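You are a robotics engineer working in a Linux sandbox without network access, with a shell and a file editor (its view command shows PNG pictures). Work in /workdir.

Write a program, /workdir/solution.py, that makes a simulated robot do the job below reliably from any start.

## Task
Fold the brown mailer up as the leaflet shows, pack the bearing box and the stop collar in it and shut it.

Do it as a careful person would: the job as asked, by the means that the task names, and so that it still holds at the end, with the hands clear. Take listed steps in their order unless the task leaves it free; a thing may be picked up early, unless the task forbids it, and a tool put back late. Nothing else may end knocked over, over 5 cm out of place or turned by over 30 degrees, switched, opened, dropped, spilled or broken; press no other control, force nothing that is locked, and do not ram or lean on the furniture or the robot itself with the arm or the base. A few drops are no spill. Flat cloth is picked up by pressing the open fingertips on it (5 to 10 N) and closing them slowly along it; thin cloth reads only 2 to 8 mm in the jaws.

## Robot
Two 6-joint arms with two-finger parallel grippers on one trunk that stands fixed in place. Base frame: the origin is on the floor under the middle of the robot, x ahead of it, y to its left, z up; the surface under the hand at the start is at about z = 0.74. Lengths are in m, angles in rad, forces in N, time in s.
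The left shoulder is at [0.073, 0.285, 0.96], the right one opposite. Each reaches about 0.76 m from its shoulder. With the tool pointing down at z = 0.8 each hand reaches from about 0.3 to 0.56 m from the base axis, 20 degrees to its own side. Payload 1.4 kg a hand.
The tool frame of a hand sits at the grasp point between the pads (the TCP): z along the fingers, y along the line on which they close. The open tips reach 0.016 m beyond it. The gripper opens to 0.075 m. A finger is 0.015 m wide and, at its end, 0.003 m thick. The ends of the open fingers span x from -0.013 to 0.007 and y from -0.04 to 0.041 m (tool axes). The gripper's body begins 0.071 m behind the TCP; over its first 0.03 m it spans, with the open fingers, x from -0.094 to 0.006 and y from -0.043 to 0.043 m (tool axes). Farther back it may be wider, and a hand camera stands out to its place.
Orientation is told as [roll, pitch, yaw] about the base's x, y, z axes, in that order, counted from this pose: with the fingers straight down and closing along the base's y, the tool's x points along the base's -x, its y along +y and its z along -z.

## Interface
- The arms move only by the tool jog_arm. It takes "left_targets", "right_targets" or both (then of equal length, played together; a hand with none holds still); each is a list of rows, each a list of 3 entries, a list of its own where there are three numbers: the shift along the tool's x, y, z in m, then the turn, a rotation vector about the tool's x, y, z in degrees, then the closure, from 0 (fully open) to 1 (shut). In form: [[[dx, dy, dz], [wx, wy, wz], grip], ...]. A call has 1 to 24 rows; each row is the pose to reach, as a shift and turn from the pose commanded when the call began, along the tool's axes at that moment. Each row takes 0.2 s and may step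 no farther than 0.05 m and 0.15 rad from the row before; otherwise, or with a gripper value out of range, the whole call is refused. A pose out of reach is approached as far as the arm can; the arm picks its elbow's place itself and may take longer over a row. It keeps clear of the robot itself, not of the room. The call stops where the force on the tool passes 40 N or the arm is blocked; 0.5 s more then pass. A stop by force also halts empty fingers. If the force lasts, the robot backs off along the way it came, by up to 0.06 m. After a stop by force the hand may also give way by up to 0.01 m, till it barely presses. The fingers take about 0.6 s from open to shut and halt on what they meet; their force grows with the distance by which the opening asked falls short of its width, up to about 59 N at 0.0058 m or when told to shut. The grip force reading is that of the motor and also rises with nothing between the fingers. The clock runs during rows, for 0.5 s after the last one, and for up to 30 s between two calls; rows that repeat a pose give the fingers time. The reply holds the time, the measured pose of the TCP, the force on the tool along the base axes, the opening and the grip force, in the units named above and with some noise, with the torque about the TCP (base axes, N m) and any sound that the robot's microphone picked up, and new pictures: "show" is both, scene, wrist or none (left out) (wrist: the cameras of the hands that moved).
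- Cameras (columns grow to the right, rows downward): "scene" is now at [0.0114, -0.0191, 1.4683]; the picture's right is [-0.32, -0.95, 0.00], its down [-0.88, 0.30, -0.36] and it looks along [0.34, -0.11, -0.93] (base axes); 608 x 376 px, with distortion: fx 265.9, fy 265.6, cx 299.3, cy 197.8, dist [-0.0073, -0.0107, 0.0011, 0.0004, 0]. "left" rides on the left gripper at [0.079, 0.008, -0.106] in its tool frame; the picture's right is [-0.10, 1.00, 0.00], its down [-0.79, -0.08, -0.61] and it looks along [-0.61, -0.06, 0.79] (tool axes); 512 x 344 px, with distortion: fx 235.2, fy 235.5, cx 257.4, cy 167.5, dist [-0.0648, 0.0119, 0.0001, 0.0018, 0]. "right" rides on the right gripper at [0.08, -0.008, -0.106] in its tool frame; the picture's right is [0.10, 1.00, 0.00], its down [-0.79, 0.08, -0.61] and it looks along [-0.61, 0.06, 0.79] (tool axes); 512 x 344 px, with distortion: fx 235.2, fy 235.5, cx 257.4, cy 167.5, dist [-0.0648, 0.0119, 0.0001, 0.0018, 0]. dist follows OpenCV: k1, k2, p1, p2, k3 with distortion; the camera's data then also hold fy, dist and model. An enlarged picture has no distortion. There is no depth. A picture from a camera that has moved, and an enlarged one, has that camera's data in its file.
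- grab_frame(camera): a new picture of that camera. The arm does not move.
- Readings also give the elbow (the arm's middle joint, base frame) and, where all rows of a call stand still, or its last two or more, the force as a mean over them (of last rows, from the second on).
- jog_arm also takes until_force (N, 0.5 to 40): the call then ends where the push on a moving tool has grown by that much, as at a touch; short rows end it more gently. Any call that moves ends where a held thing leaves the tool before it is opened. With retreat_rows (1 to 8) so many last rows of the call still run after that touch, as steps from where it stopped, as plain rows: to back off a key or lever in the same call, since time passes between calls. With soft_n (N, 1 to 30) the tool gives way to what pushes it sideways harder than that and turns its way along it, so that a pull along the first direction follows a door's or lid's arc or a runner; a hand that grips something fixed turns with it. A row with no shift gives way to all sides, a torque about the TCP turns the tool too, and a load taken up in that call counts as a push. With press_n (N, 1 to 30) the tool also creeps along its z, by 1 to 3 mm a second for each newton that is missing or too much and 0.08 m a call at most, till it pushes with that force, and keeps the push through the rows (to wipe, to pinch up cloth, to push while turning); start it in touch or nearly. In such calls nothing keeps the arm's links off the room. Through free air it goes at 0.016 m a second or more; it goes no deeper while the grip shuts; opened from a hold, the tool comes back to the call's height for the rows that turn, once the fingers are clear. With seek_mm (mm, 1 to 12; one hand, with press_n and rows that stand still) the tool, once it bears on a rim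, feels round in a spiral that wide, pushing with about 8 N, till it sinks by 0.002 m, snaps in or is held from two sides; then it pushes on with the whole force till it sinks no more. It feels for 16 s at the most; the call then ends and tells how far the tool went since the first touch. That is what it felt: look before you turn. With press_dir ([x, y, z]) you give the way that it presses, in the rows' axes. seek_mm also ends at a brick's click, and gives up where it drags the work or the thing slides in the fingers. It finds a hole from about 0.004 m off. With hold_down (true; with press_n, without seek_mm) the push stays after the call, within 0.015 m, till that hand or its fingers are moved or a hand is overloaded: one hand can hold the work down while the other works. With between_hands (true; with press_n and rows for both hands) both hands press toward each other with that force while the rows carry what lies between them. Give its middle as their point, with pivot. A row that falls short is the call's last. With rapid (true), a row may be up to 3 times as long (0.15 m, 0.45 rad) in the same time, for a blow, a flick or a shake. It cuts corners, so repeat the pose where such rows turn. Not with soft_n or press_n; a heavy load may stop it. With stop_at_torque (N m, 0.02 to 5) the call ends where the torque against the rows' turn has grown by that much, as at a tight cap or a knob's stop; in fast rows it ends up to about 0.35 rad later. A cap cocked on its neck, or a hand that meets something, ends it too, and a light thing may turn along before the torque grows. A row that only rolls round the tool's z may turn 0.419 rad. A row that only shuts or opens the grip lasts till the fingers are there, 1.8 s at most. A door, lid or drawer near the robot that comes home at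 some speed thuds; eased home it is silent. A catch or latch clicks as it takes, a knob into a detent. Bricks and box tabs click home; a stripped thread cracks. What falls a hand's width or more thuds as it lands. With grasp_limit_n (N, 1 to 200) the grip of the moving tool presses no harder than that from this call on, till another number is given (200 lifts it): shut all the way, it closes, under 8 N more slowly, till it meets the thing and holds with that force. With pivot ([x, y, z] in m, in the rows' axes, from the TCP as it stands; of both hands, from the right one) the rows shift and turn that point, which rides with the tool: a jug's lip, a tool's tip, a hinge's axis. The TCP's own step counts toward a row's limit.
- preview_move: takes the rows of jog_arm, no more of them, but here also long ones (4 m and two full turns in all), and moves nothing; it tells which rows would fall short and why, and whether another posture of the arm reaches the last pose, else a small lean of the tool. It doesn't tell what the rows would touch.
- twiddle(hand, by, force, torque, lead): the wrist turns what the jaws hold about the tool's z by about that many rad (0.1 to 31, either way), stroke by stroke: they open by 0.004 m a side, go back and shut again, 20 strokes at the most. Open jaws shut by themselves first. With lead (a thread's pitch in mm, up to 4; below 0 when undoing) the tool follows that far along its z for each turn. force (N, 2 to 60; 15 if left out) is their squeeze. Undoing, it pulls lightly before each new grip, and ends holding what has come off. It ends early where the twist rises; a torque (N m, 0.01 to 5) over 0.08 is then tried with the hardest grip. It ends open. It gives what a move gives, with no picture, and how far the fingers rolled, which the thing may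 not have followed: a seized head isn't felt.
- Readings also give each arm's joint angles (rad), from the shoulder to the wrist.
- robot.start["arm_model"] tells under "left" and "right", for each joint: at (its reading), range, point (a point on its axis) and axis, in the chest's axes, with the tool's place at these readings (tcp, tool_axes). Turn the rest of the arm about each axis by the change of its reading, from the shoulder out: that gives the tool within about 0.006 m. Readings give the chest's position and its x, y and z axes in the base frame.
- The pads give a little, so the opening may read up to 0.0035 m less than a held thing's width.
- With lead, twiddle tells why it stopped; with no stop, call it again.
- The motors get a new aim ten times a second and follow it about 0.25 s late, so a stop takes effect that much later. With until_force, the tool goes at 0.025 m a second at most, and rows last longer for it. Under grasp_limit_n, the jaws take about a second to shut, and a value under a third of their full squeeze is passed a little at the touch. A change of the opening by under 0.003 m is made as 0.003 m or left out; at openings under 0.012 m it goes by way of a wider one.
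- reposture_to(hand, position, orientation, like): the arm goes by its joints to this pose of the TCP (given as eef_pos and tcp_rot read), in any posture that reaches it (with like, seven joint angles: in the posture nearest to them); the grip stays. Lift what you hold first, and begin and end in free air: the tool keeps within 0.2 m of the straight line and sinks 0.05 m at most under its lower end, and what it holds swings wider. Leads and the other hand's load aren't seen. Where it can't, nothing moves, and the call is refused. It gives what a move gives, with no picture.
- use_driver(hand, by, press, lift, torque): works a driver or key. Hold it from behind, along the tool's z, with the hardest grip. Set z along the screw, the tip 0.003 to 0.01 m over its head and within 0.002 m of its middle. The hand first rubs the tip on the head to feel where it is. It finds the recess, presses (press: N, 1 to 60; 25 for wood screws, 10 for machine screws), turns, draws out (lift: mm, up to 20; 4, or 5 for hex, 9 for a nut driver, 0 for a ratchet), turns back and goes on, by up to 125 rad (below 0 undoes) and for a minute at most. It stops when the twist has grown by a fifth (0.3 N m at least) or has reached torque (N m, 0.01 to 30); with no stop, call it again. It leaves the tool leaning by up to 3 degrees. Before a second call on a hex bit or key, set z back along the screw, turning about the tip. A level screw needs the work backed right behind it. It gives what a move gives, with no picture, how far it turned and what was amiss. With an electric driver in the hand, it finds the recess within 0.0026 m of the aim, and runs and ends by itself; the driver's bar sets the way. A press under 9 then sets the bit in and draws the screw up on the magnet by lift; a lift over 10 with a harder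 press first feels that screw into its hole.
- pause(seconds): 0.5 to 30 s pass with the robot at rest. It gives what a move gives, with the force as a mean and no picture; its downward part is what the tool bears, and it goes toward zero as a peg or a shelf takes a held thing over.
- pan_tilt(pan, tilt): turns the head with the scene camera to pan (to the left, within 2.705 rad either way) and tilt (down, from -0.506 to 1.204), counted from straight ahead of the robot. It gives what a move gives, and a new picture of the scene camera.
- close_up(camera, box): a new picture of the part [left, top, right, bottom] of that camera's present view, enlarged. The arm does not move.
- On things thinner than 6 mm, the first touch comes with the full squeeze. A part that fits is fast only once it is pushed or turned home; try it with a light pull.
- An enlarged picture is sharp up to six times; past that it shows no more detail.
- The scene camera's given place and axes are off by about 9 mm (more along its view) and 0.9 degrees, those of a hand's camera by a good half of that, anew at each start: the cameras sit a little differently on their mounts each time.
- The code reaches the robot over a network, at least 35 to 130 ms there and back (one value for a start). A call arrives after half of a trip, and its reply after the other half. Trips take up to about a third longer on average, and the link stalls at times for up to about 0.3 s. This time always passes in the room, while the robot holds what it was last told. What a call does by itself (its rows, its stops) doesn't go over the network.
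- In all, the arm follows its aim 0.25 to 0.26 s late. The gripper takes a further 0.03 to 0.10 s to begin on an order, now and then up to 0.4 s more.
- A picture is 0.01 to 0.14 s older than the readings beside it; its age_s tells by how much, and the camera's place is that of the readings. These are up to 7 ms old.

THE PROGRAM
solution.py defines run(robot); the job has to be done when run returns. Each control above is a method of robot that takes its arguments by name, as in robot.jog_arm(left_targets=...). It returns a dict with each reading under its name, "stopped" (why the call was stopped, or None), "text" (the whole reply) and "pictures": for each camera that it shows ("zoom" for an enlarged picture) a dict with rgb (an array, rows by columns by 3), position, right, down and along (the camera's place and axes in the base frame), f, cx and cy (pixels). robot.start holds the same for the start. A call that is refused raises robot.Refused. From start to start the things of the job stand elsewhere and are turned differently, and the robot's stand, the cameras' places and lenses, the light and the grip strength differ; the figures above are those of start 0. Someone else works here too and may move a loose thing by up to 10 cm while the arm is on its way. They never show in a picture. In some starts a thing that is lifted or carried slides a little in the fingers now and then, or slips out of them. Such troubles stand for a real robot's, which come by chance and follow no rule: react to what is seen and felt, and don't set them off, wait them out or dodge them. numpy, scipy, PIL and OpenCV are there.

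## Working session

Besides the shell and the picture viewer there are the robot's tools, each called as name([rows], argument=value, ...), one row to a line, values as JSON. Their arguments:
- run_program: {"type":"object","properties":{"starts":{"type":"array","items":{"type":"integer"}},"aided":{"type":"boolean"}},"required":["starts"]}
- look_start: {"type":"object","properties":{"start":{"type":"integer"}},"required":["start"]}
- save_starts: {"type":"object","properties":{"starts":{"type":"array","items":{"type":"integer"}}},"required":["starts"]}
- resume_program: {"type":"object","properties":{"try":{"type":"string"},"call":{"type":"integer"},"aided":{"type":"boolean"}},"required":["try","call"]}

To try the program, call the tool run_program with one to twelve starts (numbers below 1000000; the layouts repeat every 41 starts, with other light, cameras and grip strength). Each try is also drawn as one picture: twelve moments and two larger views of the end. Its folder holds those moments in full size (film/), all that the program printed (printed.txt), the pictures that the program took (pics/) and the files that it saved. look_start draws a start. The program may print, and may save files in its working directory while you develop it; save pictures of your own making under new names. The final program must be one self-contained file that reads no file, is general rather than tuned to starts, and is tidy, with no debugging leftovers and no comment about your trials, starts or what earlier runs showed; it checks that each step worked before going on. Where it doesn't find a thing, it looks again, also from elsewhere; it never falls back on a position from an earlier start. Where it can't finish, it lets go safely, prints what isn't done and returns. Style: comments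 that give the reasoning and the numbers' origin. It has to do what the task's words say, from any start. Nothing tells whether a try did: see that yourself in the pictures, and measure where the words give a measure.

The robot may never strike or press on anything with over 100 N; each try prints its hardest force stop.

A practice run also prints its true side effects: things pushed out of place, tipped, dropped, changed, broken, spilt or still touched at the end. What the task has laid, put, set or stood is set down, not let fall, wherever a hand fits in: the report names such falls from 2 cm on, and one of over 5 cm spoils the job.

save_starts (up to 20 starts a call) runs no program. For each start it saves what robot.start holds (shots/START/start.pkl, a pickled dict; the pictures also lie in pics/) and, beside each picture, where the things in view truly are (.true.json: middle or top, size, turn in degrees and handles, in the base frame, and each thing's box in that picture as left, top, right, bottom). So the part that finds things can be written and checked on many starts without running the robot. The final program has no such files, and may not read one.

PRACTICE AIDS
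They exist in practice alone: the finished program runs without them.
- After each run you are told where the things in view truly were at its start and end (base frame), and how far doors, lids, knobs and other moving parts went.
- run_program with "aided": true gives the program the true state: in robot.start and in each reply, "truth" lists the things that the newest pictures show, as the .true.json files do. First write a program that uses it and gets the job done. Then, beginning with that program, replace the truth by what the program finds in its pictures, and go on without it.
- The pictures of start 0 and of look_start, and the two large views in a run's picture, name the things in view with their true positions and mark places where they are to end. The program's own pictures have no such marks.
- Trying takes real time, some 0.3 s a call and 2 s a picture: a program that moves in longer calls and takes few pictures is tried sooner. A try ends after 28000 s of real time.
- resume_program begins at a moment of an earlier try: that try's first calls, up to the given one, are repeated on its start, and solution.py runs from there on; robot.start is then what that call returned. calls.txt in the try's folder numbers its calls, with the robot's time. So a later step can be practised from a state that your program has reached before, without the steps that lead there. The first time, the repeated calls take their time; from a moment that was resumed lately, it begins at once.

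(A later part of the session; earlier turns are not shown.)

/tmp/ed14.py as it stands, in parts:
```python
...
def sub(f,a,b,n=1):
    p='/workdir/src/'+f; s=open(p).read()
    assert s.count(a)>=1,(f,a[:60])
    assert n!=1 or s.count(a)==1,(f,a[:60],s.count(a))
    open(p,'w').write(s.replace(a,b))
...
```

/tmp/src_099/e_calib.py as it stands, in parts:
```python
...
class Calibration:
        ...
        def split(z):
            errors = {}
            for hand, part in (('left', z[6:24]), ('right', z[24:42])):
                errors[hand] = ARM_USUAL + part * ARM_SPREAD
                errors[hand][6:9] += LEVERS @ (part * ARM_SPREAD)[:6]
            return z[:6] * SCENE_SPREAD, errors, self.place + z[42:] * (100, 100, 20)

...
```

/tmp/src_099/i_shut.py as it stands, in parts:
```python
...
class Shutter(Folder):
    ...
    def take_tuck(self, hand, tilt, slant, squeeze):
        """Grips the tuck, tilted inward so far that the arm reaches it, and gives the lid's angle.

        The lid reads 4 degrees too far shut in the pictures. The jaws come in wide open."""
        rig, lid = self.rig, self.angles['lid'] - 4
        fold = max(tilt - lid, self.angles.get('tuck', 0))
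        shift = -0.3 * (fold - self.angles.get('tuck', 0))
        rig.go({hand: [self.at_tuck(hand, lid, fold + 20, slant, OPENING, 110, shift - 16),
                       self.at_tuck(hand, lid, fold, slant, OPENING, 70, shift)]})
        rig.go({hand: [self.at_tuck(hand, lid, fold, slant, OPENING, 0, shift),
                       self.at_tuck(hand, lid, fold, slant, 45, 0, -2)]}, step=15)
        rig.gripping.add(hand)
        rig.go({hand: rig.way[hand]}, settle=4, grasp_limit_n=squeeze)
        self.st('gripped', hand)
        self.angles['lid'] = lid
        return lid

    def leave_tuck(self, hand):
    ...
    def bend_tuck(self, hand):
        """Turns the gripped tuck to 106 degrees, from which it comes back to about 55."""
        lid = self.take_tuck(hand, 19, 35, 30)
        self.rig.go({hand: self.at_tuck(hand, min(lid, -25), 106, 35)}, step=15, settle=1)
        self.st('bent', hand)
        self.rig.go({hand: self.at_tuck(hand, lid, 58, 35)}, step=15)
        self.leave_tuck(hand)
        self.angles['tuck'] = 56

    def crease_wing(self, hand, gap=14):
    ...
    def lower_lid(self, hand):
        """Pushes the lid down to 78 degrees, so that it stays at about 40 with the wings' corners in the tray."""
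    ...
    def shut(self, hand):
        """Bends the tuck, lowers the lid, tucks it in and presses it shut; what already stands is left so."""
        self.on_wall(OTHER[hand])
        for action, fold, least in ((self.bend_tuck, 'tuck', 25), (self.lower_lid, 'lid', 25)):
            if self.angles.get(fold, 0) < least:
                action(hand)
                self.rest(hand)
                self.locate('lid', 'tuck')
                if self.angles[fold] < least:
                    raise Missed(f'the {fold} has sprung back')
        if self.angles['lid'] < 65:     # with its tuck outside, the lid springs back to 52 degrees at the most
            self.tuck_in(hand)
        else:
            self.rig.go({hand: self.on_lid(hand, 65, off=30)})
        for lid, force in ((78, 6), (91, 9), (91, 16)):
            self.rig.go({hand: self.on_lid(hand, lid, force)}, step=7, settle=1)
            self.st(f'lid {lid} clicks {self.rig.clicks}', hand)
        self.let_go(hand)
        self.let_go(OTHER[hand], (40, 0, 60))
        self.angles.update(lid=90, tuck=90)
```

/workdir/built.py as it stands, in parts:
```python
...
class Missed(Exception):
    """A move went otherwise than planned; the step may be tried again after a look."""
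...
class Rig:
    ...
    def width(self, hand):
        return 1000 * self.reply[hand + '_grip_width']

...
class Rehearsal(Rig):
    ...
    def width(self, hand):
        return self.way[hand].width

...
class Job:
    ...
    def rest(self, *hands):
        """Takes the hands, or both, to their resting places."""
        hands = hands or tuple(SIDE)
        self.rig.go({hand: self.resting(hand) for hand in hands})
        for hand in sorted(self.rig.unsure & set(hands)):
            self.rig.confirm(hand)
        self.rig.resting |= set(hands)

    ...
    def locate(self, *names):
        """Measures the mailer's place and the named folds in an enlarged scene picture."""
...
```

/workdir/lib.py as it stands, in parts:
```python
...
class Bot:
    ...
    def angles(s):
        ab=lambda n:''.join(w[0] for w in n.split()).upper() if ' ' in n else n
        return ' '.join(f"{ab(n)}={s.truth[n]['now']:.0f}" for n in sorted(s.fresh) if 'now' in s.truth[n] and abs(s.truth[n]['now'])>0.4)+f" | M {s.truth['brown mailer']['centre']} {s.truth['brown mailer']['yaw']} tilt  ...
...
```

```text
truly, parts that move: brown mailer left front ear turns from 90 (shut) to 0 (open) degrees: -0 at the start, -74.8 to 164.9 on the way, 89.5 at the end; brown mailer left wall top turns from 90 (shut) to 0 (open) degrees: 0 at the start, -0.5 to 97.8 on the way, 92.9 at the end; brown mailer left inner wall turns from 90 (shut) to 0 (open) degrees: 0 at the start, -0.2 to 110.4 on the way, 86.5 at the end; brown mailer left outer wall turns from 90 (shut) to 0 (open) degrees: -0 at the start, -0.8 to 90.4 on the way, 89.6 at the end; brown mailer front wall turns from 90 (shut) to 0 (open) degrees: 0 at the start, 0 to 162.4 on the way, 89.2 at the end; brown mailer left back ear turns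 from 90 (shut) to 0 (open) degrees: 0 at the start, -78 to 169.2 on the way, 89.5 at the end; brown mailer back wall turns from 90 (shut) to 0 (open) degrees: -0 at the start, -0 to 162.2 on the way, 91.2 at the end; brown mailer right inner wall turns from 90 (shut) to 0 (open) degrees: 0 at the start, -0.1 to 110.7 on the way, 92.1 at the end
The mailer is folded, packed and shut.

start 2058: the program ran to its end; ended at 956 s after 513 calls; force stops 0; side effects: none; picture: runs/102_start2058/film.png
truly, at the start (base frame, m): brown mailer middle [0.38, -0.196, 0.741], turned -69.0 degrees; bearing box middle [0.391, 0.217, 0.749], turned 128.0 degrees; brown mailer inside top [0.384, -0.194, 0.743], turned -69.0 degrees; stop collar middle [0.55, -0.389, 0.748], turned 141.0 degrees; brown mailer left inner wall middle [0.312, -0.014, 0.741], turned to 0.0 degrees (shut 90.0, open 0.0); brown mailer left wall top middle [0.324, -0.046, 0.741], turned to 0.0 degrees (shut 90.0, open 0.0); brown mailer left outer wall middle [0.336, -0.079, 0.741], turned to -0.0 degrees (shut 90.0, open 0.0); brown mailer left front ear middle [0.259, -0.119, 0.741], turned to -0.0 degrees (shut 90.0, open 0.0); brown mailer left back ear middle [0.421, -0.058, 0.741], turned to 0.0 degrees (shut 90.0, open 0.0); brown mailer left lid wing middle [0.507, -0.036, 0.741], turned to 0.0 degrees (shut 90.0, open 0.0); brown mailer front wall middle [0.298, -0.227, 0.741], turned to 0.0 degrees (shut 90.0, open 0.0); brown mailer right front ear middle [0.34, -0.334, 0.741], turned to -0.0 degrees (shut 90.0, open 0.0); brown mailer back wall middle [0.463, -0.165, 0.741], turned to -0.0 degrees (shut 90.0, open 0.0); brown mailer lid middle [0.544, -0.134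, 0.741], turned to -0.0 degrees (shut 90.0, open 0.0); brown mailer right inner wall middle [0.449, -0.377, 0.741], turned to 0.0 degrees (shut 90.0, open 0.0); brown mailer right wall top middle [0.437, -0.345, 0.741], turned to 0.0 degrees (shut 90.0, open 0.0)
truly, at the end (base frame, m): brown mailer middle [0.401, 0.015, 0.741], turned -89.0 degrees; bearing box middle [0.394, 0.035, 0.752], turned 1.0 degrees; brown mailer left wall top middle [0.399, 0.105, 0.805], turned to 87.2 degrees (shut 90.0, open 0.0); brown mailer right wall top middle [0.403, -0.075, 0.805], turned to 89.2 degrees (shut 90.0, open 0.0); brown mailer left front ear middle [0.368, 0.104, 0.772], turned to 89.5 degrees (shut 90.0, open 0.0); brown mailer right front ear middle [0.371, -0.076, 0.772], turned to 89.5 degrees (shut 90.0, open 0.0); brown mailer left outer wall middle [0.399, 0.108, 0.773], turned to 89.6 degrees (shut 90.0, open 0.0); brown mailer right outer wall middle [0.403, -0.079, 0.773], turned to 89.6 degrees (shut 90.0, open 0.0); brown mailer left inner wall middle [0.4, 0.101, 0.774], turned to 92.1 degrees (shut 90.0, open 0.0); brown mailer left lid wing middle [0.401, 0.096, 0.779], turned to 92.0 degrees (shut 90.0, open 0.0); brown mailer right inner wall middle [0.403, -0.072, 0.774], turned to 90.1 degrees (shut 90.0, open 0.0); brown mailer right lid wing middle [0.403, -0.067, 0.779], turned to 90.4 degrees (shut 90.0, open 0.0); brown mailer lid middle [0.401, 0.015, 0.802], turned to 91.2 degrees (shut 90.0, open 0.0); brown mailer front wall middle [0.344, 0.014, 0.773], turned to 89.2 degrees (shut 90.0, open 0.0); brown mailer tuck flap middle [0.347, 0.014, 0.772], turned to 88.4 degrees (shut 90.0, open 0.0); brown mailer back wall middle [0.457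, 0.016, 0.773], turned to 91.2 degrees (shut 90.0, open 0.0)
truly, parts that move: brown mailer left inner wall turns from 90 (shut) to 0 (open) degrees: 0 at the start, 0 to 110.8 on the way, 92.1 at the end; brown mailer left wall top turns from 90 (shut) to 0 (open) degrees: 0 at the start, -1.3 to 97.9 on the way, 87.2 at the end; brown mailer left outer wall turns from 90 (shut) to 0 (open) degrees: -0 at the start, -1.7 to 90.4 on the way, 89.6 at the end; brown mailer left front ear turns from 90 (shut) to 0 (open) degrees: -0 at the start, -74 to 162.1 on the way, 89.5 at the end; brown mailer left back ear turns from 90 (shut) to 0 (open) degrees: 0 at the start, -78.3 to 171.4 on the way, 89.5 at the end; brown mailer left lid wing turns from 90 (shut) to 0 (open) degrees: 0 at the start, 0 to 170.8 on the way, 92 at the end; brown mailer front wall turns from 90 (shut) to 0 (open) degrees: 0 at the start, 0 to 161.8 on the way, 89.2 at the end; brown mailer right front ear turns from 90 (shut) to 0 (open) degrees: -0 at the start, -74 to 162 on the way, 89.5 at the end
The mailer is folded, packed and shut.

start 2059: the program ran to its end; ended at 954 s after 518 calls; force stops 0; side effects: none; picture: runs/102_start2059/film.png
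truly, at the start (base frame, m): brown mailer middle [0.342, 0.016, 0.741], turned -96.0 degrees; bearing box middle [0.442, 0.244, 0.749], turned -58.0 degrees; brown mailer inside top [0.346, 0.015, 0.743], turned -96.0 degrees; stop collar middle [0.455, -0.201, 0.748], turned -100.0 degrees; brown mailer left inner wall middle [0.36, 0.209, 0.741], turned to 0.0 degrees (shut 90.0, open 0.0); brown mailer left wall top middle [0.357, 0.175, 0.741], turned to 0.0 degrees (shut 90.0, open 0.0); brown mailer left outer wall middle [0.354, 0.14, 0.741], turned to -0.0 degrees (shut 90.0, open 0.0); brown mailer left front ear middle [0.266, 0.139, 0.741], turned to -0.0 degrees (shut 90.0, open 0.0); brown mailer left back ear middle [0.439, 0.122, 0.741], turned to 0.0 degrees (shut 90.0, open 0.0); brown mailer front wall middle [0.254, 0.024, 0.741], turned to 0.0 degrees (shut 90.0, open 0.0); brown mailer left lid wing middle [0.526, 0.104, 0.741], turned to 0.0 degrees (shut 90.0, open 0.0); brown mailer back wall middle [0.429, 0.007, 0.741], turned to -0.0 degrees (shut 90.0, open 0.0); brown mailer lid middle [0.515, -0.001, 0.741], turned to -0.0 degrees (shut 90.0, open 0.0); brown mailer right inner wall middle [0.323, -0.177, 0.741], turned to 0.0 degrees (shut 90.0, open 0.0); brown mailer right front ear middle [0.244, -0.09, 0.741], turned to -0.0 degrees (shut 90.0, open 0.0); brown mailer right outer wall middle [0.329, -0.109, 0.741], turned to -0.0 degrees (shut 90.0, open 0.0)
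truly, at the end (base frame, m): brown mailer middle [0.423, -0.002, 0.741], turned -91.0 degrees; bearing box middle [0.417, 0.022, 0.752], turned -91.0 degrees; brown mailer right wall top middle [0.422, -0.092, 0.805], turned to 88.1 degrees (shut 90.0, open 0.0); brown mailer left wall top middle [0.424, 0.089, 0.805], turned to 87.1 degrees (shut 90.0, open 0.0); brown mailer left front ear middle [0.392, 0.089, 0.772], turned to 89.5 degrees (shut 90.0, open 0.0); brown mailer right front ear middle [0.39, -0.091, 0.772], turned to 89.5 degrees (shut 90.0, open 0.0); brown mailer right outer wall middle [0.422, -0.095, 0.773], turned to 89.6 degrees (shut 90.0, open 0.0); brown mailer left outer wall middle [0.424, 0.092, 0.773], turned to 89.6 degrees (shut 90.0, open 0.0); brown mailer right inner wall middle [0.422, -0.088, 0.774], turned to 91.2 degrees (shut 90.0, open 0.0); brown mailer left inner wall middle [0.424, 0.085, 0.774], turned to 92.2 degrees (shut 90.0, open 0.0); brown mailer right lid wing middle [0.423, -0.084, 0.779], turned to 90.1 degrees (shut 90.0, open 0.0); brown mailer left lid wing middle [0.425, 0.08, 0.779], turned to 90.0 degrees (shut 90.0, open 0.0); brown mailer lid middle [0.423, -0.002, 0.802], turned to 91.2 degrees (shut 90.0, open 0.0); brown mailer front wall middle [0.366, -0.001, 0.773], turned to 89.2 degrees (shut 90.0, open 0.0); brown mailer tuck flap middle [0.369, -0.001, 0.772], turned to 88.4 degrees (shut 90.0, open 0.0); brown mailer back wall middle [0.479, -0.002, 0.773], turned to 91.2 degrees (shut 90.0, open 0.0)
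truly, parts that move: brown mailer left inner wall turns from 90 (shut) to 0 (open) degrees: 0 at the start, -0.1 to 110 on the way, 92.2 at the end; brown mailer left wall top turns from 90 (shut) to 0 (open) degrees: 0 at the start, -0.5 to 97.8 on the way, 87.1 at the end; brown mailer left outer wall turns from 90 (shut) to 0 (open) degrees: -0 at the start, -1.5 to 90.4 on the way, 89.6 at the end; brown mailer left front ear turns from 90 (shut) to 0 (open) degrees: -0 at the start, -70.7 to 158.4 on the way, 89.5 at the end; brown mailer left back ear turns from 90 (shut) to 0 (open) degrees: 0 at the start, -78.5 to 168.9 on the way, 89.5 at the end; brown mailer front wall turns from 90 (shut) to 0 (open) degrees: 0 at the start, 0 to 159.6 on the way, 89.2 at the end; brown mailer left lid wing turns from 90 (shut) to 0 (open) degrees: 0 at the start, 0 to 169.3 on the way, 90 at the end; brown mailer back wall turns from 90 (shut) to 0 (open) degrees: -0 at the start, -0 to 162.4 on the way, 91.2 at the end
shut was broken off: the tuck has sprung back
shut has not worked: lid at -24 degrees, tuck at 26 degrees, left wing at 91 degrees, right wing at 90 degrees
The mailer is folded, packed and shut.

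start 2060: the program ran to its end; ended at 1014 s after 527 calls; force stops 0; side effects: none; picture: runs/102_start2060/film.png
truly, at the start (base frame, m): brown mailer middle [0.396, -0.187, 0.741], turned -63.0 degrees; bearing box middle [0.382, 0.179, 0.749], turned -88.0 degrees; brown mailer inside top [0.399, -0.185, 0.743], turned -63.0 degrees; stop collar middle [0.41, -0.451, 0.748], turned 52.0 degrees; brown mailer left inner wall middle [0.309, -0.013, 0.741], turned to 0.0 degrees (shut 90.0, open 0.0); brown mailer left wall top middle [0.324, -0.044, 0.741], turned to 0.0 degrees (shut 90.0, open 0.0); brown mailer right front ear middle [0.37, -0.328, 0.741], turned to -0.0 degrees (shut 90.0, open 0.0); brown mailer left outer wall middle [0.34, -0.075, 0.741], turned to -0.0 degrees (shut 90.0, open 0.0); brown mailer left front ear middle [0.267, -0.123, 0.741], turned to -0.0 degrees (shut 90.0, open 0.0); brown mailer right wall top middle [0.467, -0.33, 0.741], turned to 0.0 degrees (shut 90.0, open 0.0); brown mailer left back ear middle [0.421, -0.045, 0.741], turned to 0.0 degrees (shut 90.0, open 0.0); brown mailer right outer wall middle [0.452, -0.298, 0.741], turned to -0.0 degrees (shut 90.0, open 0.0); brown mailer right inner wall middle [0.482, -0.36, 0.741], turned to 0.0 degrees (shut 90.0, open 0.0); brown mailer front wall middle [0.317, -0.226, 0.741], turned to 0.0 degrees (shut 90.0, open 0.0); brown mailer left lid wing middle [0.505, -0.014, 0.741], turned to 0.0 degrees (shut 90.0, open 0.0); brown mailer right back ear middle [0.524, -0.251, 0.741], turned to 0.0 degrees (shut 90.0, open 0.0)
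truly, at the end (base frame, m): brown mailer middle [0.367, -0.026, 0.741], turned -91.0 degrees; bearing box middle [0.363, -0.006, 0.752], turned -91.0 degrees; brown mailer right wall top middle [0.364, -0.116, 0.805], turned to 89.5 degrees (shut 90.0, open 0.0); brown mailer left wall top middle [0.369, 0.064, 0.805], turned to 86.8 degrees (shut 90.0, open 0.0); brown mailer right outer wall middle [0.364, -0.119, 0.773], turned to 89.6 degrees (shut 90.0, open 0.0); brown mailer left outer wall middle [0.369, 0.068, 0.773], turned to 89.6 degrees (shut 90.0, open 0.0); brown mailer left front ear middle [0.337, 0.065, 0.772], turned to 89.5 degrees (shut 90.0, open 0.0); brown mailer right front ear middle [0.333, -0.115, 0.772], turned to 89.5 degrees (shut 90.0, open 0.0); brown mailer left inner wall middle [0.369, 0.061, 0.774], turned to 92.6 degrees (shut 90.0, open 0.0); brown mailer right lid wing middle [0.366, -0.108, 0.779], turned to 90.5 degrees (shut 90.0, open 0.0); brown mailer right inner wall middle [0.365, -0.112, 0.774], turned to 89.8 degrees (shut 90.0, open 0.0); brown mailer left lid wing middle [0.37, 0.055, 0.779], turned to 92.3 degrees (shut 90.0, open 0.0); brown mailer lid middle [0.367, -0.026, 0.802], turned to 91.2 degrees (shut 90.0, open 0.0); brown mailer front wall middle [0.31, -0.024, 0.773], turned to 89.2 degrees (shut 90.0, open 0.0); brown mailer tuck flap middle [0.313, -0.024, 0.772], turned to 88.4 degrees (shut 90.0, open 0.0); brown mailer back wall middle [0.423, -0.027, 0.773], turned to 91.2 degrees (shut 90.0, open 0.0)
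truly, parts that move: brown mailer left inner wall turns from 90 (shut) to 0 (open) degrees: 0 at the start, 0 to 110.8 on the way, 92.6 at the end; brown mailer left wall top turns from 90 (shut) to 0 (open) degrees: 0 at the start, -0.5 to 98 on the way, 86.8 at the end; brown mailer right front ear turns from 90 (shut) to 0 (open) degrees: -0 at the start, -71.6 to 155.3 on the way, 89.5 at the end; brown mailer left outer wall turns from 90 (shut) to 0 (open) degrees: -0 at the start, -1.2 to 90.4 on the way, 89.6 at the end; brown mailer left front ear turns from 90 (shut) to 0 (open) degrees: -0 at the start, -71.6 to 162.7 on the way, 89.5 at the end; brown mailer right wall top turns from 90 (shut) to 0 (open) degrees: 0 at the start, -0.3 to 97.9 on the way, 89.5 at the end; brown mailer left back ear turns from 90 (shut) to 0 (open) degrees: 0 at the start, -78.2 to 171.3 on the way, 89.5 at the end; brown mailer right outer wall turns from 90 (shut) to 0 (open) degrees: -0 at the start, -2 to 90.4 on the way, 89.6 at the end
The mailer is folded, packed and shut.

start 2061: the program ran to its end; ended at 956 s after 521 calls; force stops 0; side effects: none; picture: runs/102_start2061/film.png
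truly, at the start (base frame, m): brown mailer middle [0.365, -0.149, 0.741], turned -114.0 degrees; bearing box middle [0.504, 0.157, 0.749], turned 55.0 degrees; brown mailer inside top [0.369, -0.151, 0.743], turned -114.0 degrees; stop collar middle [0.347, -0.423, 0.748], turned 145.0 degrees; brown mailer right outer wall middle [0.314, -0.263, 0.741], turned to -0.0 degrees (shut 90.0, open 0.0); brown mailer right wall top middle [0.299, -0.295, 0.741], turned to 0.0 degrees (shut 90.0, open 0.0); brown mailer right inner wall middle [0.285, -0.326, 0.741], turned to 0.0 degrees (shut 90.0, open 0.0); brown mailer right front ear middle [0.239, -0.218, 0.741], turned to -0.0 degrees (shut 90.0, open 0.0); brown mailer right back ear middle [0.397, -0.29, 0.741], turned to 0.0 degrees (shut 90.0, open 0.0); brown mailer front wall middle [0.285, -0.113, 0.741], turned to 0.0 degrees (shut 90.0, open 0.0); brown mailer back wall middle [0.446, -0.185, 0.741], turned to -0.0 degrees (shut 90.0, open 0.0); brown mailer right lid wing middle [0.481, -0.317, 0.741], turned to 0.0 degrees (shut 90.0, open 0.0); brown mailer lid middle [0.524, -0.221, 0.741], turned to -0.0 degrees (shut 90.0, open 0.0); brown mailer left front ear middle [0.333, -0.009, 0.741], turned to -0.0 degrees (shut 90.0, open 0.0); brown mailer left outer wall middle [0.417, -0.035, 0.741], turned to -0.0 degrees (shut 90.0, open 0.0); brown mailer left back ear middle [0.491, -0.08, 0.741], turned to 0.0 degrees (shut 90.0, open 0.0)
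truly, at the end (base frame, m): brown mailer middle [0.365, -0.026, 0.741], turned -93.0 degrees; bearing box middle [0.362, -0.004, 0.752], turned 86.0 degrees; brown mailer left wall top middle [0.37, 0.064, 0.805], turned to 87.5 degrees (shut 90.0, open 0.0); brown mailer right wall top middle [0.36, -0.117, 0.805], turned to 87.2 degrees (shut 90.0, open 0.0); brown mailer left outer wall middle [0.37, 0.067, 0.773], turned to 89.6 degrees (shut 90.0, open 0.0); brown mailer left front ear middle [0.338, 0.065, 0.772], turned to 89.5 degrees (shut 90.0, open 0.0); brown mailer right outer wall middle [0.36, -0.12, 0.773], turned to 89.6 degrees (shut 90.0, open 0.0); brown mailer left inner wall middle [0.369, 0.06, 0.774], turned to 91.8 degrees (shut 90.0, open 0.0); brown mailer left lid wing middle [0.37, 0.054, 0.779], turned to 92.3 degrees (shut 90.0, open 0.0); brown mailer right front ear middle [0.328, -0.115, 0.772], turned to 89.5 degrees (shut 90.0, open 0.0); brown mailer right lid wing middle [0.361, -0.108, 0.779], turned to 89.8 degrees (shut 90.0, open 0.0); brown mailer right inner wall middle [0.36, -0.113, 0.774], turned to 92.2 degrees (shut 90.0, open 0.0); brown mailer lid middle [0.365, -0.026, 0.802], turned to 91.2 degrees (shut 90.0, open 0.0); brown mailer front wall middle [0.308, -0.023, 0.773], turned to 89.2 degrees (shut 90.0, open 0.0); brown mailer tuck flap middle [0.311, -0.024, 0.772], turned to 88.4 degrees (shut 90.0, open 0.0); brown mailer back wall middle [0.421, -0.029, 0.773], turned to 91.2 degrees (shut 90.0, open 0.0)
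truly, parts that move: brown mailer right outer wall turns from 90 (shut) to 0 (open) degrees: -0 at the start, -3.1 to 90.4 on the way, 89.6 at the end; brown mailer right wall top turns from 90 (shut) to 0 (open) degrees: 0 at the start, -1.7 to 98 on the way, 87.2 at the end; brown mailer right inner wall turns from 90 (shut) to 0 (open) degrees: 0 at the start, 0 to 110.3 on the way, 92.2 at the end; brown mailer right front ear turns from 90 (shut) to 0 (open) degrees: -0 at the start, -72.9 to 157.6 on the way, 89.5 at the end; brown mailer right back ear turns from 90 (shut) to 0 (open) degrees: 0 at the start, -78.8 to 161.5 on the way, 89.5 at the end; brown mailer front wall turns from 90 (shut) to 0 (open) degrees: 0 at the start, 0 to 161.4 on the way, 89.2 at the end; brown mailer back wall turns from 90 (shut) to 0 (open) degrees: -0 at the start, -0 to 162.5 on the way, 91.2 at the end; brown mailer right lid wing turns from 90 (shut) to 0 (open) degrees: 0 at the start, 0 to 169 on the way, 89.8 at the end
The mailer is folded, packed and shut.
```

```bash
cd /workdir; W=220 ./lg 102_start2059 'DONE ..fold_wing., .right' 22; echo; grep -h -E "MISSED|NOT DONE|STOP|NEAR|REACH|searched" runs/102_start*/log.txt | cut -c1-110 | sed -E 's/[0-9]+/N/' | sort | uniq -c | sort -rn | head -30; grep -h -E "^room" runs/102_start*/log.txt | awk '{print $NF, $2}' | sort -n | head -8
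```

```text
DONE ('fold_wing', 'right') {'right wing': 91, 'lid': -20, 'tuck': 10} | LBE=90 LFE=90 LLW=90 RBE=90 RFE=90 RLW=90 M[423, 0, 741] -91.0
room ('shut', 'right') 42
SAVED 458 before shut 849s
CAP 462 left 1.05 [-0.8 6.9 4.4 2.8 -12.3 2.6]
462 856s on wall l [-86 -21 68.5] e[3 -1 0] F[-2.9 -0.2 23.8] w0.0 | BW=90 FW=90 LBE=90 LFE=90 LLW=90 lid=-23 RFE=90 M[423, 0, 741] -91.0
465 866s gripped r [34.6 98.4 188.3] e[-0 -1 4] F[0.5 -0.1 1.6] w2.3 | BW=90 FW=90 LBE=90 LFE=90 LLW=90 lid=-24 RLW=90 TF=41 M[423, 0, 741] -91.0
466 868s bent r [36.8 86.3 170] e[2 1 3] F[2.5 -1.4 3] w2.3 | BW=90 FW=90 LBE=90 LFE=90 LLW=90 lid=-28 RLW=90 TF=107 M[423, 0, 741] -90.0
locate None ('lid', 'tuck') [423.4 0.1 -90.1 -22.7 52.6] moved [0.6 -0.2 0.3] 171 0.93 iou 0.818 | BW=90 FW=90 LBE=90 LFE=90 LLW=90 lid=-25 TF=54 M[423, 0, 741] -90.0
locate None ('lid', 'tuck') [423.4 0.1 -90.1 -22.8 14.7] moved [0.6 -0.2 0.3] 150 0.89 iou 0.827 | BW=90 FW=90 LBE=90 LFE=90 LLW=90 lid=-25 TF=54 M[423, 0, 741] -90.0
MISSED shut the tuck has sprung back
locate None ('lid', 'tuck', 'left wing', 'right wing') [423.7 0.5 -90.2 -21.7 8.3 91 89.8] moved [0.3 0.4 -0.1] 167 0.81 iou 0.789 | LBE=90 LFE=90 LLW=90 RBE=90 RFE=90 RLW=90 M[423, -1, 741] -90.0
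locate None ('lid', 'tuck', 'left wing', 'right wing') [423.7 0.4 -90.2 -21.6 26.4 90.9 89.8] moved [0.3 0.3 -0.1] 166 0.82 iou 0.798 | LBE=90 LFE=90 LLW=90 RBE=90 RFE=90 RLW=90 M[423, -1, 741] -90.0
locate right ('lid', 'tuck') [422.5 0.4 -90.1 -23.7 26.4] moved [-1.2 0 0] 171 0.94 iou 0.894 | BW=90 FW=90 LLW=90 lid=-25 RBE=90 RFE=90 RLW=90 TF=54 M[423, -1, 741] -90.0
NOT DONE ('shut', 'right') {'lid': -24, 'tuck': 26, 'left wing': 91, 'right wing': 90} | LBE=90 LFE=90 LLW=90 RBE=90 RFE=90 RLW=90 M[423, -1, 741] -90.0
room ('shut', 'right') 40
SAVED 478 before shut 889s
CAP 482 left 1.06 [-0.8 6.9 4.4 2.9 -12.4 2.6]
482 895s on wall l [-84.9 -18.1 69.4] e[4 1 2] F[-3.2 0.5 23.5] w0.0 | BW=90 FW=90 LBE=90 LFE=90 LLW=90 lid=-25 TF=54 M[423, -1, 741] -90.0
484 900s bend -7 f0.8 r [67.7 71.3 141] e[4 -0 -7] F[0.8 1.7 -0.9] w0.0 | FW=90 LBE=90 LFE=90 LLW=90 lid=-4 RBE=90 RLW=90 TF=54 M[423, -1, 741] -90.0
485 901s bend 10 f0.9 r [67.3 48.9 143.1] e[3 3 -6] F[0.9 1.6 -0.2] w0.0 | FW=90 LBE=90 LFE=90 LLW=90 lid=10 RBE=90 RLW=90 TF=54 M[423, -1, 741] -90.0
486 902s bend 26 f1.1 r [65.8 26.9 140] e[2 5 -2] F[-0.7 3.7 0.3] w0.0 | FW=90 LBE=90 LFE=90 LLW=90 lid=26 RLW=90 TF=54 M[423, -1, 741] -90.0
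487 903s bend 40 f1.6 r [65.6 9.3 129.8] e[2 7 1] F[0.6 2.5 0.9] w0.0 | LBE=90 LFE=90 LLW=90 lid=40 RLW=90 TF=54 M[423, -1, 741] -90.0

     16 NEAR N {'hands': 13}
     11 NEAR N {'hands': 12}
     10 NEAR N {'table right': 10}
      7 NEAR N {'hands': 14}
      4 NEAR N {'hands': 11}
      3 NEAR N {'table left': 12}
      3 NEAR N {'body left': 9}
      2 NEAR N {'table left': 14}
      2 NEAR N {'table left': 10}
      1 REACH N right -2.9 [ 40.  26. 159. -87.   7. -83.]
      1 REACH N left -1.7 [-34.  79.  14.  75.  -1.  39.]
      1 NOT DONE ('shut', 'right') {'lid': -N, 'tuck': 26, 'left wing': 91, 'right wing': 90} | LBE=90 LFE=90 LIW=92 
      1 NOT DONE ('lift_back', 'right') {'back': N} | RLW=10 M[322, -32, 742] -99.0
      1 NOT DONE ('ear_in', 'right', 'front') {'right front ear': N, 'front': 90, 'back': 78} | LBE=87 LFE=86 LLW=18 
      1 NEAR N {'table left': 13}
      1 NEAR N {'body right': 9}
      1 NEAR N {'body right': 8}
      1 NEAR N {'body left': 7}
      1 NEAR N {'body left': 13}
      1 NEAR N {'body left': 10}
      1 MISSED shut the tuck has sprung back
      1 MISSED lift_back the finger did not catch the edge of the card
17 ('lift_front',
18 ('fold_front',
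18 ('fold_wing',
18 ('fold_wing',
19 ('ear_in',
19 ('ear_in',
19 ('fold_wing',
19 ('fold_wing',
```

```bash
cd /workdir; grep -h " gripped " runs/09[2-7]_*/log.txt runs/10*/log.txt | grep -o " w[0-9.]* " | sort | uniq -c; echo; python - <<'E'
import glob,re
# reading of the tuck right after it was bent, against the truth
for f in sorted(glob.glob('runs/09[4-7]_*/log.txt')+glob.glob('runs/10*/log.txt')):
    L=open(f).read().split('\n')
    for i,l in enumerate(L):
        if re.search(r'\ds bent ',l):
            out=[]
            for m in L[i+1:i+5]:
                if m.startswith('locate'):
                    v=re.search(r'\) \[(.*?)\]',m).group(1).split(); t=re.search(r'TF=(-?\d+)',m); ld=re.search(r'lid=(-?\d+)',m)
                    out.append(f"{float(v[3]):.0f}/{float(v[4]):.0f}(T {ld and ld.group(1)}/{t and t.group(1)})")
                elif out: break
            print(f.split('/')[1][4:].replace('start',''),*out,end=' | ')
E
echo; grep -h -E " (grip|front wall|ear held) " runs/102*/log.txt | grep -o -E " (grip|front wall|ear held) | w[0-9.]* " | paste - - | sort | uniq -c | awk '{printf "%s ",$0}' | tr -s ' \t' ' '; grep -n "CARD =" src/*.py
```

```text
     14  w2.0 
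     20  w2.1 
     44  w2.2 
     24  w2.3 
     11  w2.4 
      2  w2.5 

20 -20/49(T -23/52) | 21 -23/51(T -25/52) | 22 -20/50(T -24/52) | 23 -22/50(T -24/53) | 24 -21/51(T -24/54) | 25 -22/50(T -24/53) | 26 -22/52(T -24/53) | 47 -20/50(T -24/52) | 48 -22/50(T -24/53) | 49 -23/47(T -26/52) | 50 -22/52(T -24/53) | 51 -25/50(T -28/54) | 52 -20/49(T -23/51) | 53 -21/47(T -24/50) | 54 -24/53(T -25/53) | 41 -20/50(T -23/53) | 43 -20/51(T -23/54) | 56 -24/53(T -25/53) -23/31(T -25/53) | 57 -20/50(T -23/52) | 58 -22/51(T -24/54) | 59 -22/52(T -24/53) | 60 -20/51(T -23/54) | 68 -20/50(T -24/52) | 85 -21/50(T -24/53) | 90 -22/52(T -23/53) | 1235 -20/48(T -23/51) | 2050 -21/49(T -24/53) | 2051 -20/51(T -23/54) | 2052 -22/52(T -22/52) | 2053 -22/51(T -25/53) | 2054 -23/51(T -26/53) | 2055 -23/52(T -25/52) | 2056 -22/51(T -25/53) | 2057 -22/50(T -24/53) | 2058 -23/49(T -27/53) | 2059 -23/53(T -25/54) -23/15(T -25/54) | 2060 -22/48(T -25/52) | 2061 -21/50(T -24/53) | 
 1 ear held w2.2 3 ear held w2.3 9 ear held w2.4 7 ear held w2.5 4 ear held w2.6 5 front wall w2.7 7 front wall w2.8 10 front wall w2.9 1 front wall w3.0 1 grip w42.0 3 grip w42.2 1 grip w42.6 2 grip w42.7 2 grip w42.8 1 grip w42.9 1 grip w43.0 1 grip w43.2 4 grip w43.4 2 grip w43.6 1 grip w43.7 2 grip w53.5 15 grip w53.6 7 grip w53.8 src/c_mailer.py:16:CARD = 3.0
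```

```bash
cd /workdir; python - <<'E'
exec(open('/tmp/ed14.py').read())
sub('i_shut.py','''        self.st('gripped', hand)
''','''        self.st('gripped', hand)
        if rig.width(hand) < 1:     # the card reads 2 mm or more
            raise Missed('the jaws have missed the tuck')
''')
sub('i_shut.py','''from which it comes back to about 55."""''','''from which it comes back to about 53."""''')
sub('i_shut.py','''        self.angles['tuck'] = 56
''','''        self.angles['tuck'] = 53
''')
sub('i_shut.py','''        for action, fold, least in ((self.bend_tuck, 'tuck', 25), (self.lower_lid, 'lid', 25)):
            if self.angles.get(fold, 0) < least:
                action(hand)
                self.rest(hand)
                self.locate('lid', 'tuck')
                if self.angles[fold] < least:
                    raise Missed(f'the {fold} has sprung back')
''','''        if self.angles.get('tuck', 0) < 25:
            self.bend_tuck(hand)
            self.rest(hand)
            self.locate('lid')      # the grip vouches for the tuck: from the head, 53 degrees look much like 15
        if self.angles['lid'] < 25:
            self.lower_lid(hand)
            self.rest(hand)
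            self.locate('lid', 'tuck')
            if self.angles['lid'] < 25:
                raise Missed('the lid has sprung back')
''')
E
python build.py && cp built.py solution.py && diff /tmp/solution_098.py solution.py; python -c "import solution; print('ok')"; rm -rf /tmp/src_103; cp -r src /tmp/src_103; cp solution.py /tmp/solution_103.py
```

```text
attributes only stored: set()
2468 lines; over 132: []
35a36,39
> class Slipped(Missed):
>     """A move was stopped because the jaws lost touch with what they held."""
> 
> 
1026c1030,1031
<                 raise Missed(reply['stopped'] or 'a pose was out of reach')
---
>                 trouble = reply['stopped'] or 'a pose was out of reach'
>                 raise (Slipped if 'left the tool' in trouble else Missed)(trouble)
1521c1526,1528
<         """Overbends the front wall, with the other hand pressing on the far side flap."""
---
>         """Overbends the front wall, with the other hand pressing on the far side flap.
> 
>         The outer finger comes down 10 mm or more wide of the wall's edge, lest it press the wall flat again."""
1522a1530,1532
>         start = np.clip(self.angles['front'], 20, 30)
>         under = path(start - 10).but(force=0)
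>         wide = under.but(under.point - (12 + 3 * self.tries) * turn(2, self.place[2])[:, 1])
1524,1525c1534,1535
<         rig.go({hand: [path(20).but(force=0).raised(70), path(20).but(force=0)]}, step=25)
<         self.bend(hand, path, 30, 138, 1, 8)
---
>         rig.go({hand: [wide.raised(70), wide, wide, under]}, step=25)
>         self.bend(hand, path, start, 138, 1, 8)
1669c1679,1680
<             rig.go({hand: rig.here(hand, force * press, 0)}, step=6, settle=2)
---
>             with suppress(Slipped):     # the jaws are still round the wall, and close on it again
>                 rig.go({hand: rig.here(hand, force * press, 0)}, step=6, settle=2)
1757a1769,1770
>         if rig.width(hand) < 1:     # the card reads 2 mm or more
>             raise Missed('the jaws have missed the tuck')
1777c1790
<         """Turns the gripped tuck to 106 degrees, from which it comes back to about 55."""
---
>         """Turns the gripped tuck to 106 degrees, from which it comes back to about 53."""
1782c1795
<         self.angles['tuck'] = 56
---
>         self.angles['tuck'] = 53
1855,1861c1868,1877
<         for action, fold, least in ((self.bend_tuck, 'tuck', 25), (self.lower_lid, 'lid', 25)):
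<             if self.angles.get(fold, 0) < least:
<                 action(hand)
<                 self.rest(hand)
<                 self.locate('lid', 'tuck')
<                 if self.angles[fold] < least:
<                     raise Missed(f'the {fold} has sprung back')
---
>         if self.angles.get('tuck', 0) < 25:
>             self.bend_tuck(hand)
>             self.rest(hand)
>             self.locate('lid')      # the grip vouches for the tuck: from the head, 53 degrees look much like 15
>         if self.angles['lid'] < 25:
>             self.lower_lid(hand)
>             self.rest(hand)
>             self.locate('lid', 'tuck')
>             if self.angles['lid'] < 25:
>                 raise Missed('the lid has sprung back')
ok
```

run_program(starts=[2062,2063,2064,2065,2066,2067,2068,2069,2070,2071,2072,2073])

```text
start 2062: the program ran to its end; ended at 1005 s after 551 calls; force stops 0; side effects: none; picture: runs/103_start2062/film.png
truly, at the start (base frame, m): brown mailer middle [0.314, -0.164, 0.741], turned -148.0 degrees; bearing box middle [0.252, 0.066, 0.749], turned 45.0 degrees; brown mailer inside top [0.316, -0.167, 0.743], turned -148.0 degrees; stop collar middle [0.25, -0.473, 0.748], turned -12.0 degrees; brown mailer front wall middle [0.267, -0.09, 0.741], turned to 0.0 degrees (shut 90.0, open 0.0); brown mailer left front ear middle [0.364, -0.029, 0.741], turned to -0.0 degrees (shut 90.0, open 0.0); brown mailer right front ear middle [0.17, -0.152, 0.741], turned to -0.0 degrees (shut 90.0, open 0.0); brown mailer right back ear middle [0.263, -0.299, 0.741], turned to 0.0 degrees (shut 90.0, open 0.0); brown mailer left outer wall middle [0.419, -0.097, 0.741], turned to -0.0 degrees (shut 90.0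, open 0.0); brown mailer right outer wall middle [0.208, -0.231, 0.741], turned to -0.0 degrees (shut 90.0, open 0.0); brown mailer right wall top middle [0.179, -0.25, 0.741], turned to 0.0 degrees (shut 90.0, open 0.0); brown mailer right lid wing middle [0.318, -0.368, 0.741], turned to 0.0 degrees (shut 90.0, open 0.0); brown mailer left wall top middle [0.449, -0.078, 0.741], turned to 0.0 degrees (shut 90.0, open 0.0); brown mailer right inner wall middle [0.15, -0.268, 0.741], turned to 0.0 degrees (shut 90.0, open 0.0); brown mailer back wall middle [0.361, -0.238, 0.741], turned to -0.0 degrees (shut 90.0, open 0.0); brown mailer left inner wall middle [0.477, -0.06, 0.741], turned to 0.0 degrees (shut 90.0, open 0.0)
truly, at the end (base frame, m): brown mailer middle [0.379, 0.004, 0.741], turned -86.0 degrees; bearing box middle [0.371, 0.023, 0.752], turned 4.0 degrees; brown mailer left wall top middle [0.372, 0.094, 0.804], turned to 92.9 degrees (shut 90.0, open 0.0); brown mailer right wall top middle [0.385, -0.086, 0.805], turned to 88.2 degrees (shut 90.0, open 0.0); brown mailer left outer wall middle [0.372, 0.097, 0.773], turned to 89.6 degrees (shut 90.0, open 0.0); brown mailer right front ear middle [0.353, -0.088, 0.772], turned to 89.5 degrees (shut 90.0, open 0.0); brown mailer right outer wall middle [0.385, -0.089, 0.773], turned to 89.6 degrees (shut 90.0, open 0.0); brown mailer left front ear middle [0.341, 0.092, 0.772], turned to 89.5 degrees (shut 90.0, open 0.0); brown mailer left lid wing middle [0.374, 0.086, 0.779], turned to 90.5 degrees (shut 90.0, open 0.0); brown mailer left inner wall middle [0.373, 0.09, 0.773], turned to 86.4 degrees (shut 90.0, open 0.0); brown mailer right inner wall middle [0.385, -0.082, 0.774], turned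 to 91.1 degrees (shut 90.0, open 0.0); brown mailer right lid wing middle [0.386, -0.078, 0.779], turned to 90.1 degrees (shut 90.0, open 0.0); brown mailer lid middle [0.379, 0.004, 0.802], turned to 91.5 degrees (shut 90.0, open 0.0); brown mailer front wall middle [0.322, 0.0, 0.773], turned to 89.2 degrees (shut 90.0, open 0.0); brown mailer tuck flap middle [0.325, 0.0, 0.772], turned to 88.1 degrees (shut 90.0, open 0.0); brown mailer back wall middle [0.435, 0.008, 0.773], turned to 90.9 degrees (shut 90.0, open 0.0)
truly, parts that move: brown mailer front wall turns from 90 (shut) to 0 (open) degrees: 0 at the start, 0 to 161.7 on the way, 89.2 at the end; brown mailer left front ear turns from 90 (shut) to 0 (open) degrees: -0 at the start, -73.5 to 171.9 on the way, 89.5 at the end; brown mailer right front ear turns from 90 (shut) to 0 (open) degrees: -0 at the start, -73.5 to 164.3 on the way, 89.5 at the end; brown mailer right back ear turns from 90 (shut) to 0 (open) degrees: 0 at the start, -76.5 to 157.2 on the way, 89.5 at the end; brown mailer left outer wall turns from 90 (shut) to 0 (open) degrees: -0 at the start, -1.1 to 90.4 on the way, 89.6 at the end; brown mailer right outer wall turns from 90 (shut) to 0 (open) degrees: -0 at the start, -2.7 to 90.4 on the way, 89.6 at the end; brown mailer right wall top turns from 90 (shut) to 0 (open) degrees: 0 at the start, -2.4 to 96.4 on the way, 88.2 at the end; brown mailer right lid wing turns from 90 (shut) to 0 (open) degrees: 0 at the start, 0 to 168.9 on the way, 90.1 at the end
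shut was broken off: stopped in row 9 (right hand): the held thing left the tool; the commanded pose is now the measured one
shut has not worked: lid at 66 degrees, tuck at 96 degrees, left wing at 91 degrees, right wing at 90 degrees
The mailer is folded, packed and shut.

start 2063: the program ran to its end; ended at 990 s after 526 calls; force stops 0; side effects: none; picture: runs/103_start2063/film.png
truly, at the start (base frame, m): brown mailer middle [0.474, -0.04, 0.741], turned -48.0 degrees; bearing box middle [0.405, 0.27, 0.749], turned 171.0 degrees; brown mailer inside top [0.477, -0.037, 0.743], turned -48.0 degrees; stop collar middle [0.517, -0.263, 0.748], turned 5.0 degrees; brown mailer left inner wall middle [0.343, 0.103, 0.741], turned to 0.0 degrees (shut 90.0, open 0.0); brown mailer left wall top middle [0.366, 0.078, 0.741], turned to 0.0 degrees (shut 90.0, open 0.0); brown mailer left outer wall middle [0.39, 0.052, 0.741], turned to -0.0 degrees (shut 90.0, open 0.0); brown mailer left front ear middle [0.333, -0.014, 0.741], turned to -0.0 degrees (shut 90.0, open 0.0); brown mailer left back ear middle [0.461, 0.103, 0.741], turned to 0.0 degrees (shut 90.0, open 0.0); brown mailer left lid wing middle [0.532, 0.156, 0.741], turned to 0.0 degrees (shut 90.0, open 0.0); brown mailer front wall middle [0.41, -0.099, 0.741], turned to 0.0 degrees (shut 90.0, open 0.0); brown mailer back wall middle [0.539, 0.02, 0.741], turned to -0.0 degrees (shut 90.0, open 0.0); brown mailer lid middle [0.603, 0.078, 0.741], turned to -0.0 degrees (shut 90.0, open 0.0); brown mailer right front ear middle [0.488, -0.183, 0.741], turned to -0.0 degrees (shut 90.0, open 0.0); brown mailer right outer wall middle [0.559, -0.132, 0.741], turned to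 -0.0 degrees (shut 90.0, open 0.0); brown mailer tuck flap middle [0.664, 0.134, 0.741], turned to -0.0 degrees (shut 90.0, open 0.0)
truly, at the end (base frame, m): brown mailer middle [0.372, -0.016, 0.741], turned -90.0 degrees; bearing box middle [0.364, 0.003, 0.752], turned 180.0 degrees; brown mailer right wall top middle [0.372, -0.107, 0.805], turned to 87.3 degrees (shut 90.0, open 0.0); brown mailer left wall top middle [0.372, 0.074, 0.805], turned to 86.9 degrees (shut 90.0, open 0.0); brown mailer right outer wall middle [0.372, -0.11, 0.773], turned to 89.6 degrees (shut 90.0, open 0.0); brown mailer left outer wall middle [0.372, 0.077, 0.773], turned to 89.6 degrees (shut 90.0, open 0.0); brown mailer right front ear middle [0.34, -0.106, 0.772], turned to 89.5 degrees (shut 90.0, open 0.0); brown mailer left front ear middle [0.34, 0.074, 0.772], turned to 89.5 degrees (shut 90.0, open 0.0); brown mailer right inner wall middle [0.372, -0.103, 0.774], turned to 92.1 degrees (shut 90.0, open 0.0); brown mailer right lid wing middle [0.373, -0.098, 0.779], turned to 90.5 degrees (shut 90.0, open 0.0); brown mailer left inner wall middle [0.372, 0.07, 0.774], turned to 92.5 degrees (shut 90.0, open 0.0); brown mailer left lid wing middle [0.373, 0.065, 0.779], turned to 91.3 degrees (shut 90.0, open 0.0); brown mailer lid middle [0.373, -0.016, 0.802], turned to 91.2 degrees (shut 90.0, open 0.0); brown mailer front wall middle [0.315, -0.016, 0.773], turned to 89.2 degrees (shut 90.0, open 0.0); brown mailer tuck flap middle [0.318, -0.016, 0.772], turned to 88.4 degrees (shut 90.0, open 0.0); brown mailer back wall middle [0.428, -0.016, 0.773], turned to 91.2 degrees (shut 90.0, open 0.0)
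truly, parts that move: brown mailer left inner wall turns from 90 (shut) to 0 (open) degrees: 0 at the start, -0.1 to 110.1 on the way, 92.5 at the end; brown mailer left wall top turns from 90 (shut) to 0 (open) degrees: 0 at the start, -1.3 to 97.8 on the way, 86.9 at the end; brown mailer left outer wall turns from 90 (shut) to 0 (open) degrees: -0 at the start, -1.6 to 90.4 on the way, 89.6 at the end; brown mailer left front ear turns from 90 (shut) to 0 (open) degrees: -0 at the start, -72.7 to 164 on the way, 89.5 at the end; brown mailer left back ear turns from 90 (shut) to 0 (open) degrees: 0 at the start, -78.6 to 170.3 on the way, 89.5 at the end; brown mailer left lid wing turns from 90 (shut) to 0 (open) degrees: 0 at the start, 0 to 170.8 on the way, 91.3 at the end; brown mailer front wall turns from 90 (shut) to 0 (open) degrees: 0 at the start, 0 to 160.3 on the way, 89.2 at the end; brown mailer back wall turns from 90 (shut) to 0 (open) degrees: -0 at the start, -0 to 162.5 on the way, 91.2 at the end
The mailer is folded, packed and shut.

start 2064: the program ran to its end; ended at 1052 s after 572 calls; force stops 0; side effects: none; picture: runs/103_start2064/film.png
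truly, at the start (base frame, m): brown mailer middle [0.541, -0.015, 0.741], turned 137.0 degrees; bearing box middle [0.402, 0.22, 0.749], turned -139.0 degrees; brown mailer inside top [0.539, -0.018, 0.743], turned 137.0 degrees; stop collar middle [0.383, -0.339, 0.748], turned 79.0 degrees; brown mailer right lid wing middle [0.345, -0.072, 0.741], turned to 0.0 degrees (shut 90.0, open 0.0); brown mailer tuck flap middle [0.366, -0.204, 0.741], turned to -0.0 degrees (shut 90.0, open 0.0); brown mailer right inner wall middle [0.399, 0.117, 0.741], turned to 0.0 degrees (shut 90.0, open 0.0); brown mailer right wall top middle [0.424, 0.094, 0.741], turned to 0.0 degrees (shut 90.0, open 0.0); brown mailer right back ear middle [0.398, 0.0, 0.741], turned to 0.0 degrees (shut 90.0, open 0.0); brown mailer lid middle [0.422, -0.143, 0.741], turned to -0.0 degrees (shut 90.0, open 0.0); brown mailer right outer wall middle [0.45, 0.07, 0.741], turned to -0.0 degrees (shut 90.0, open 0.0); brown mailer back wall middle [0.481, -0.08, 0.741], turned to -0.0 degrees (shut 90.0, open 0.0); brown mailer right front ear middle [0.516, 0.126, 0.741], turned to -0.0 degrees (shut 90.0, open 0.0); brown mailer left lid wing middle [0.499, -0.215, 0.741], turned to 0.0 degrees (shut 90.0, open 0.0); brown mailer left back ear middle [0.566, -0.157, 0.741], turned to 0.0 degrees (shut 90.0, open 0.0); brown mailer front wall middle [0.601, 0.049, 0.741], turned to 0.0 degrees (shut 90.0, open 0.0)
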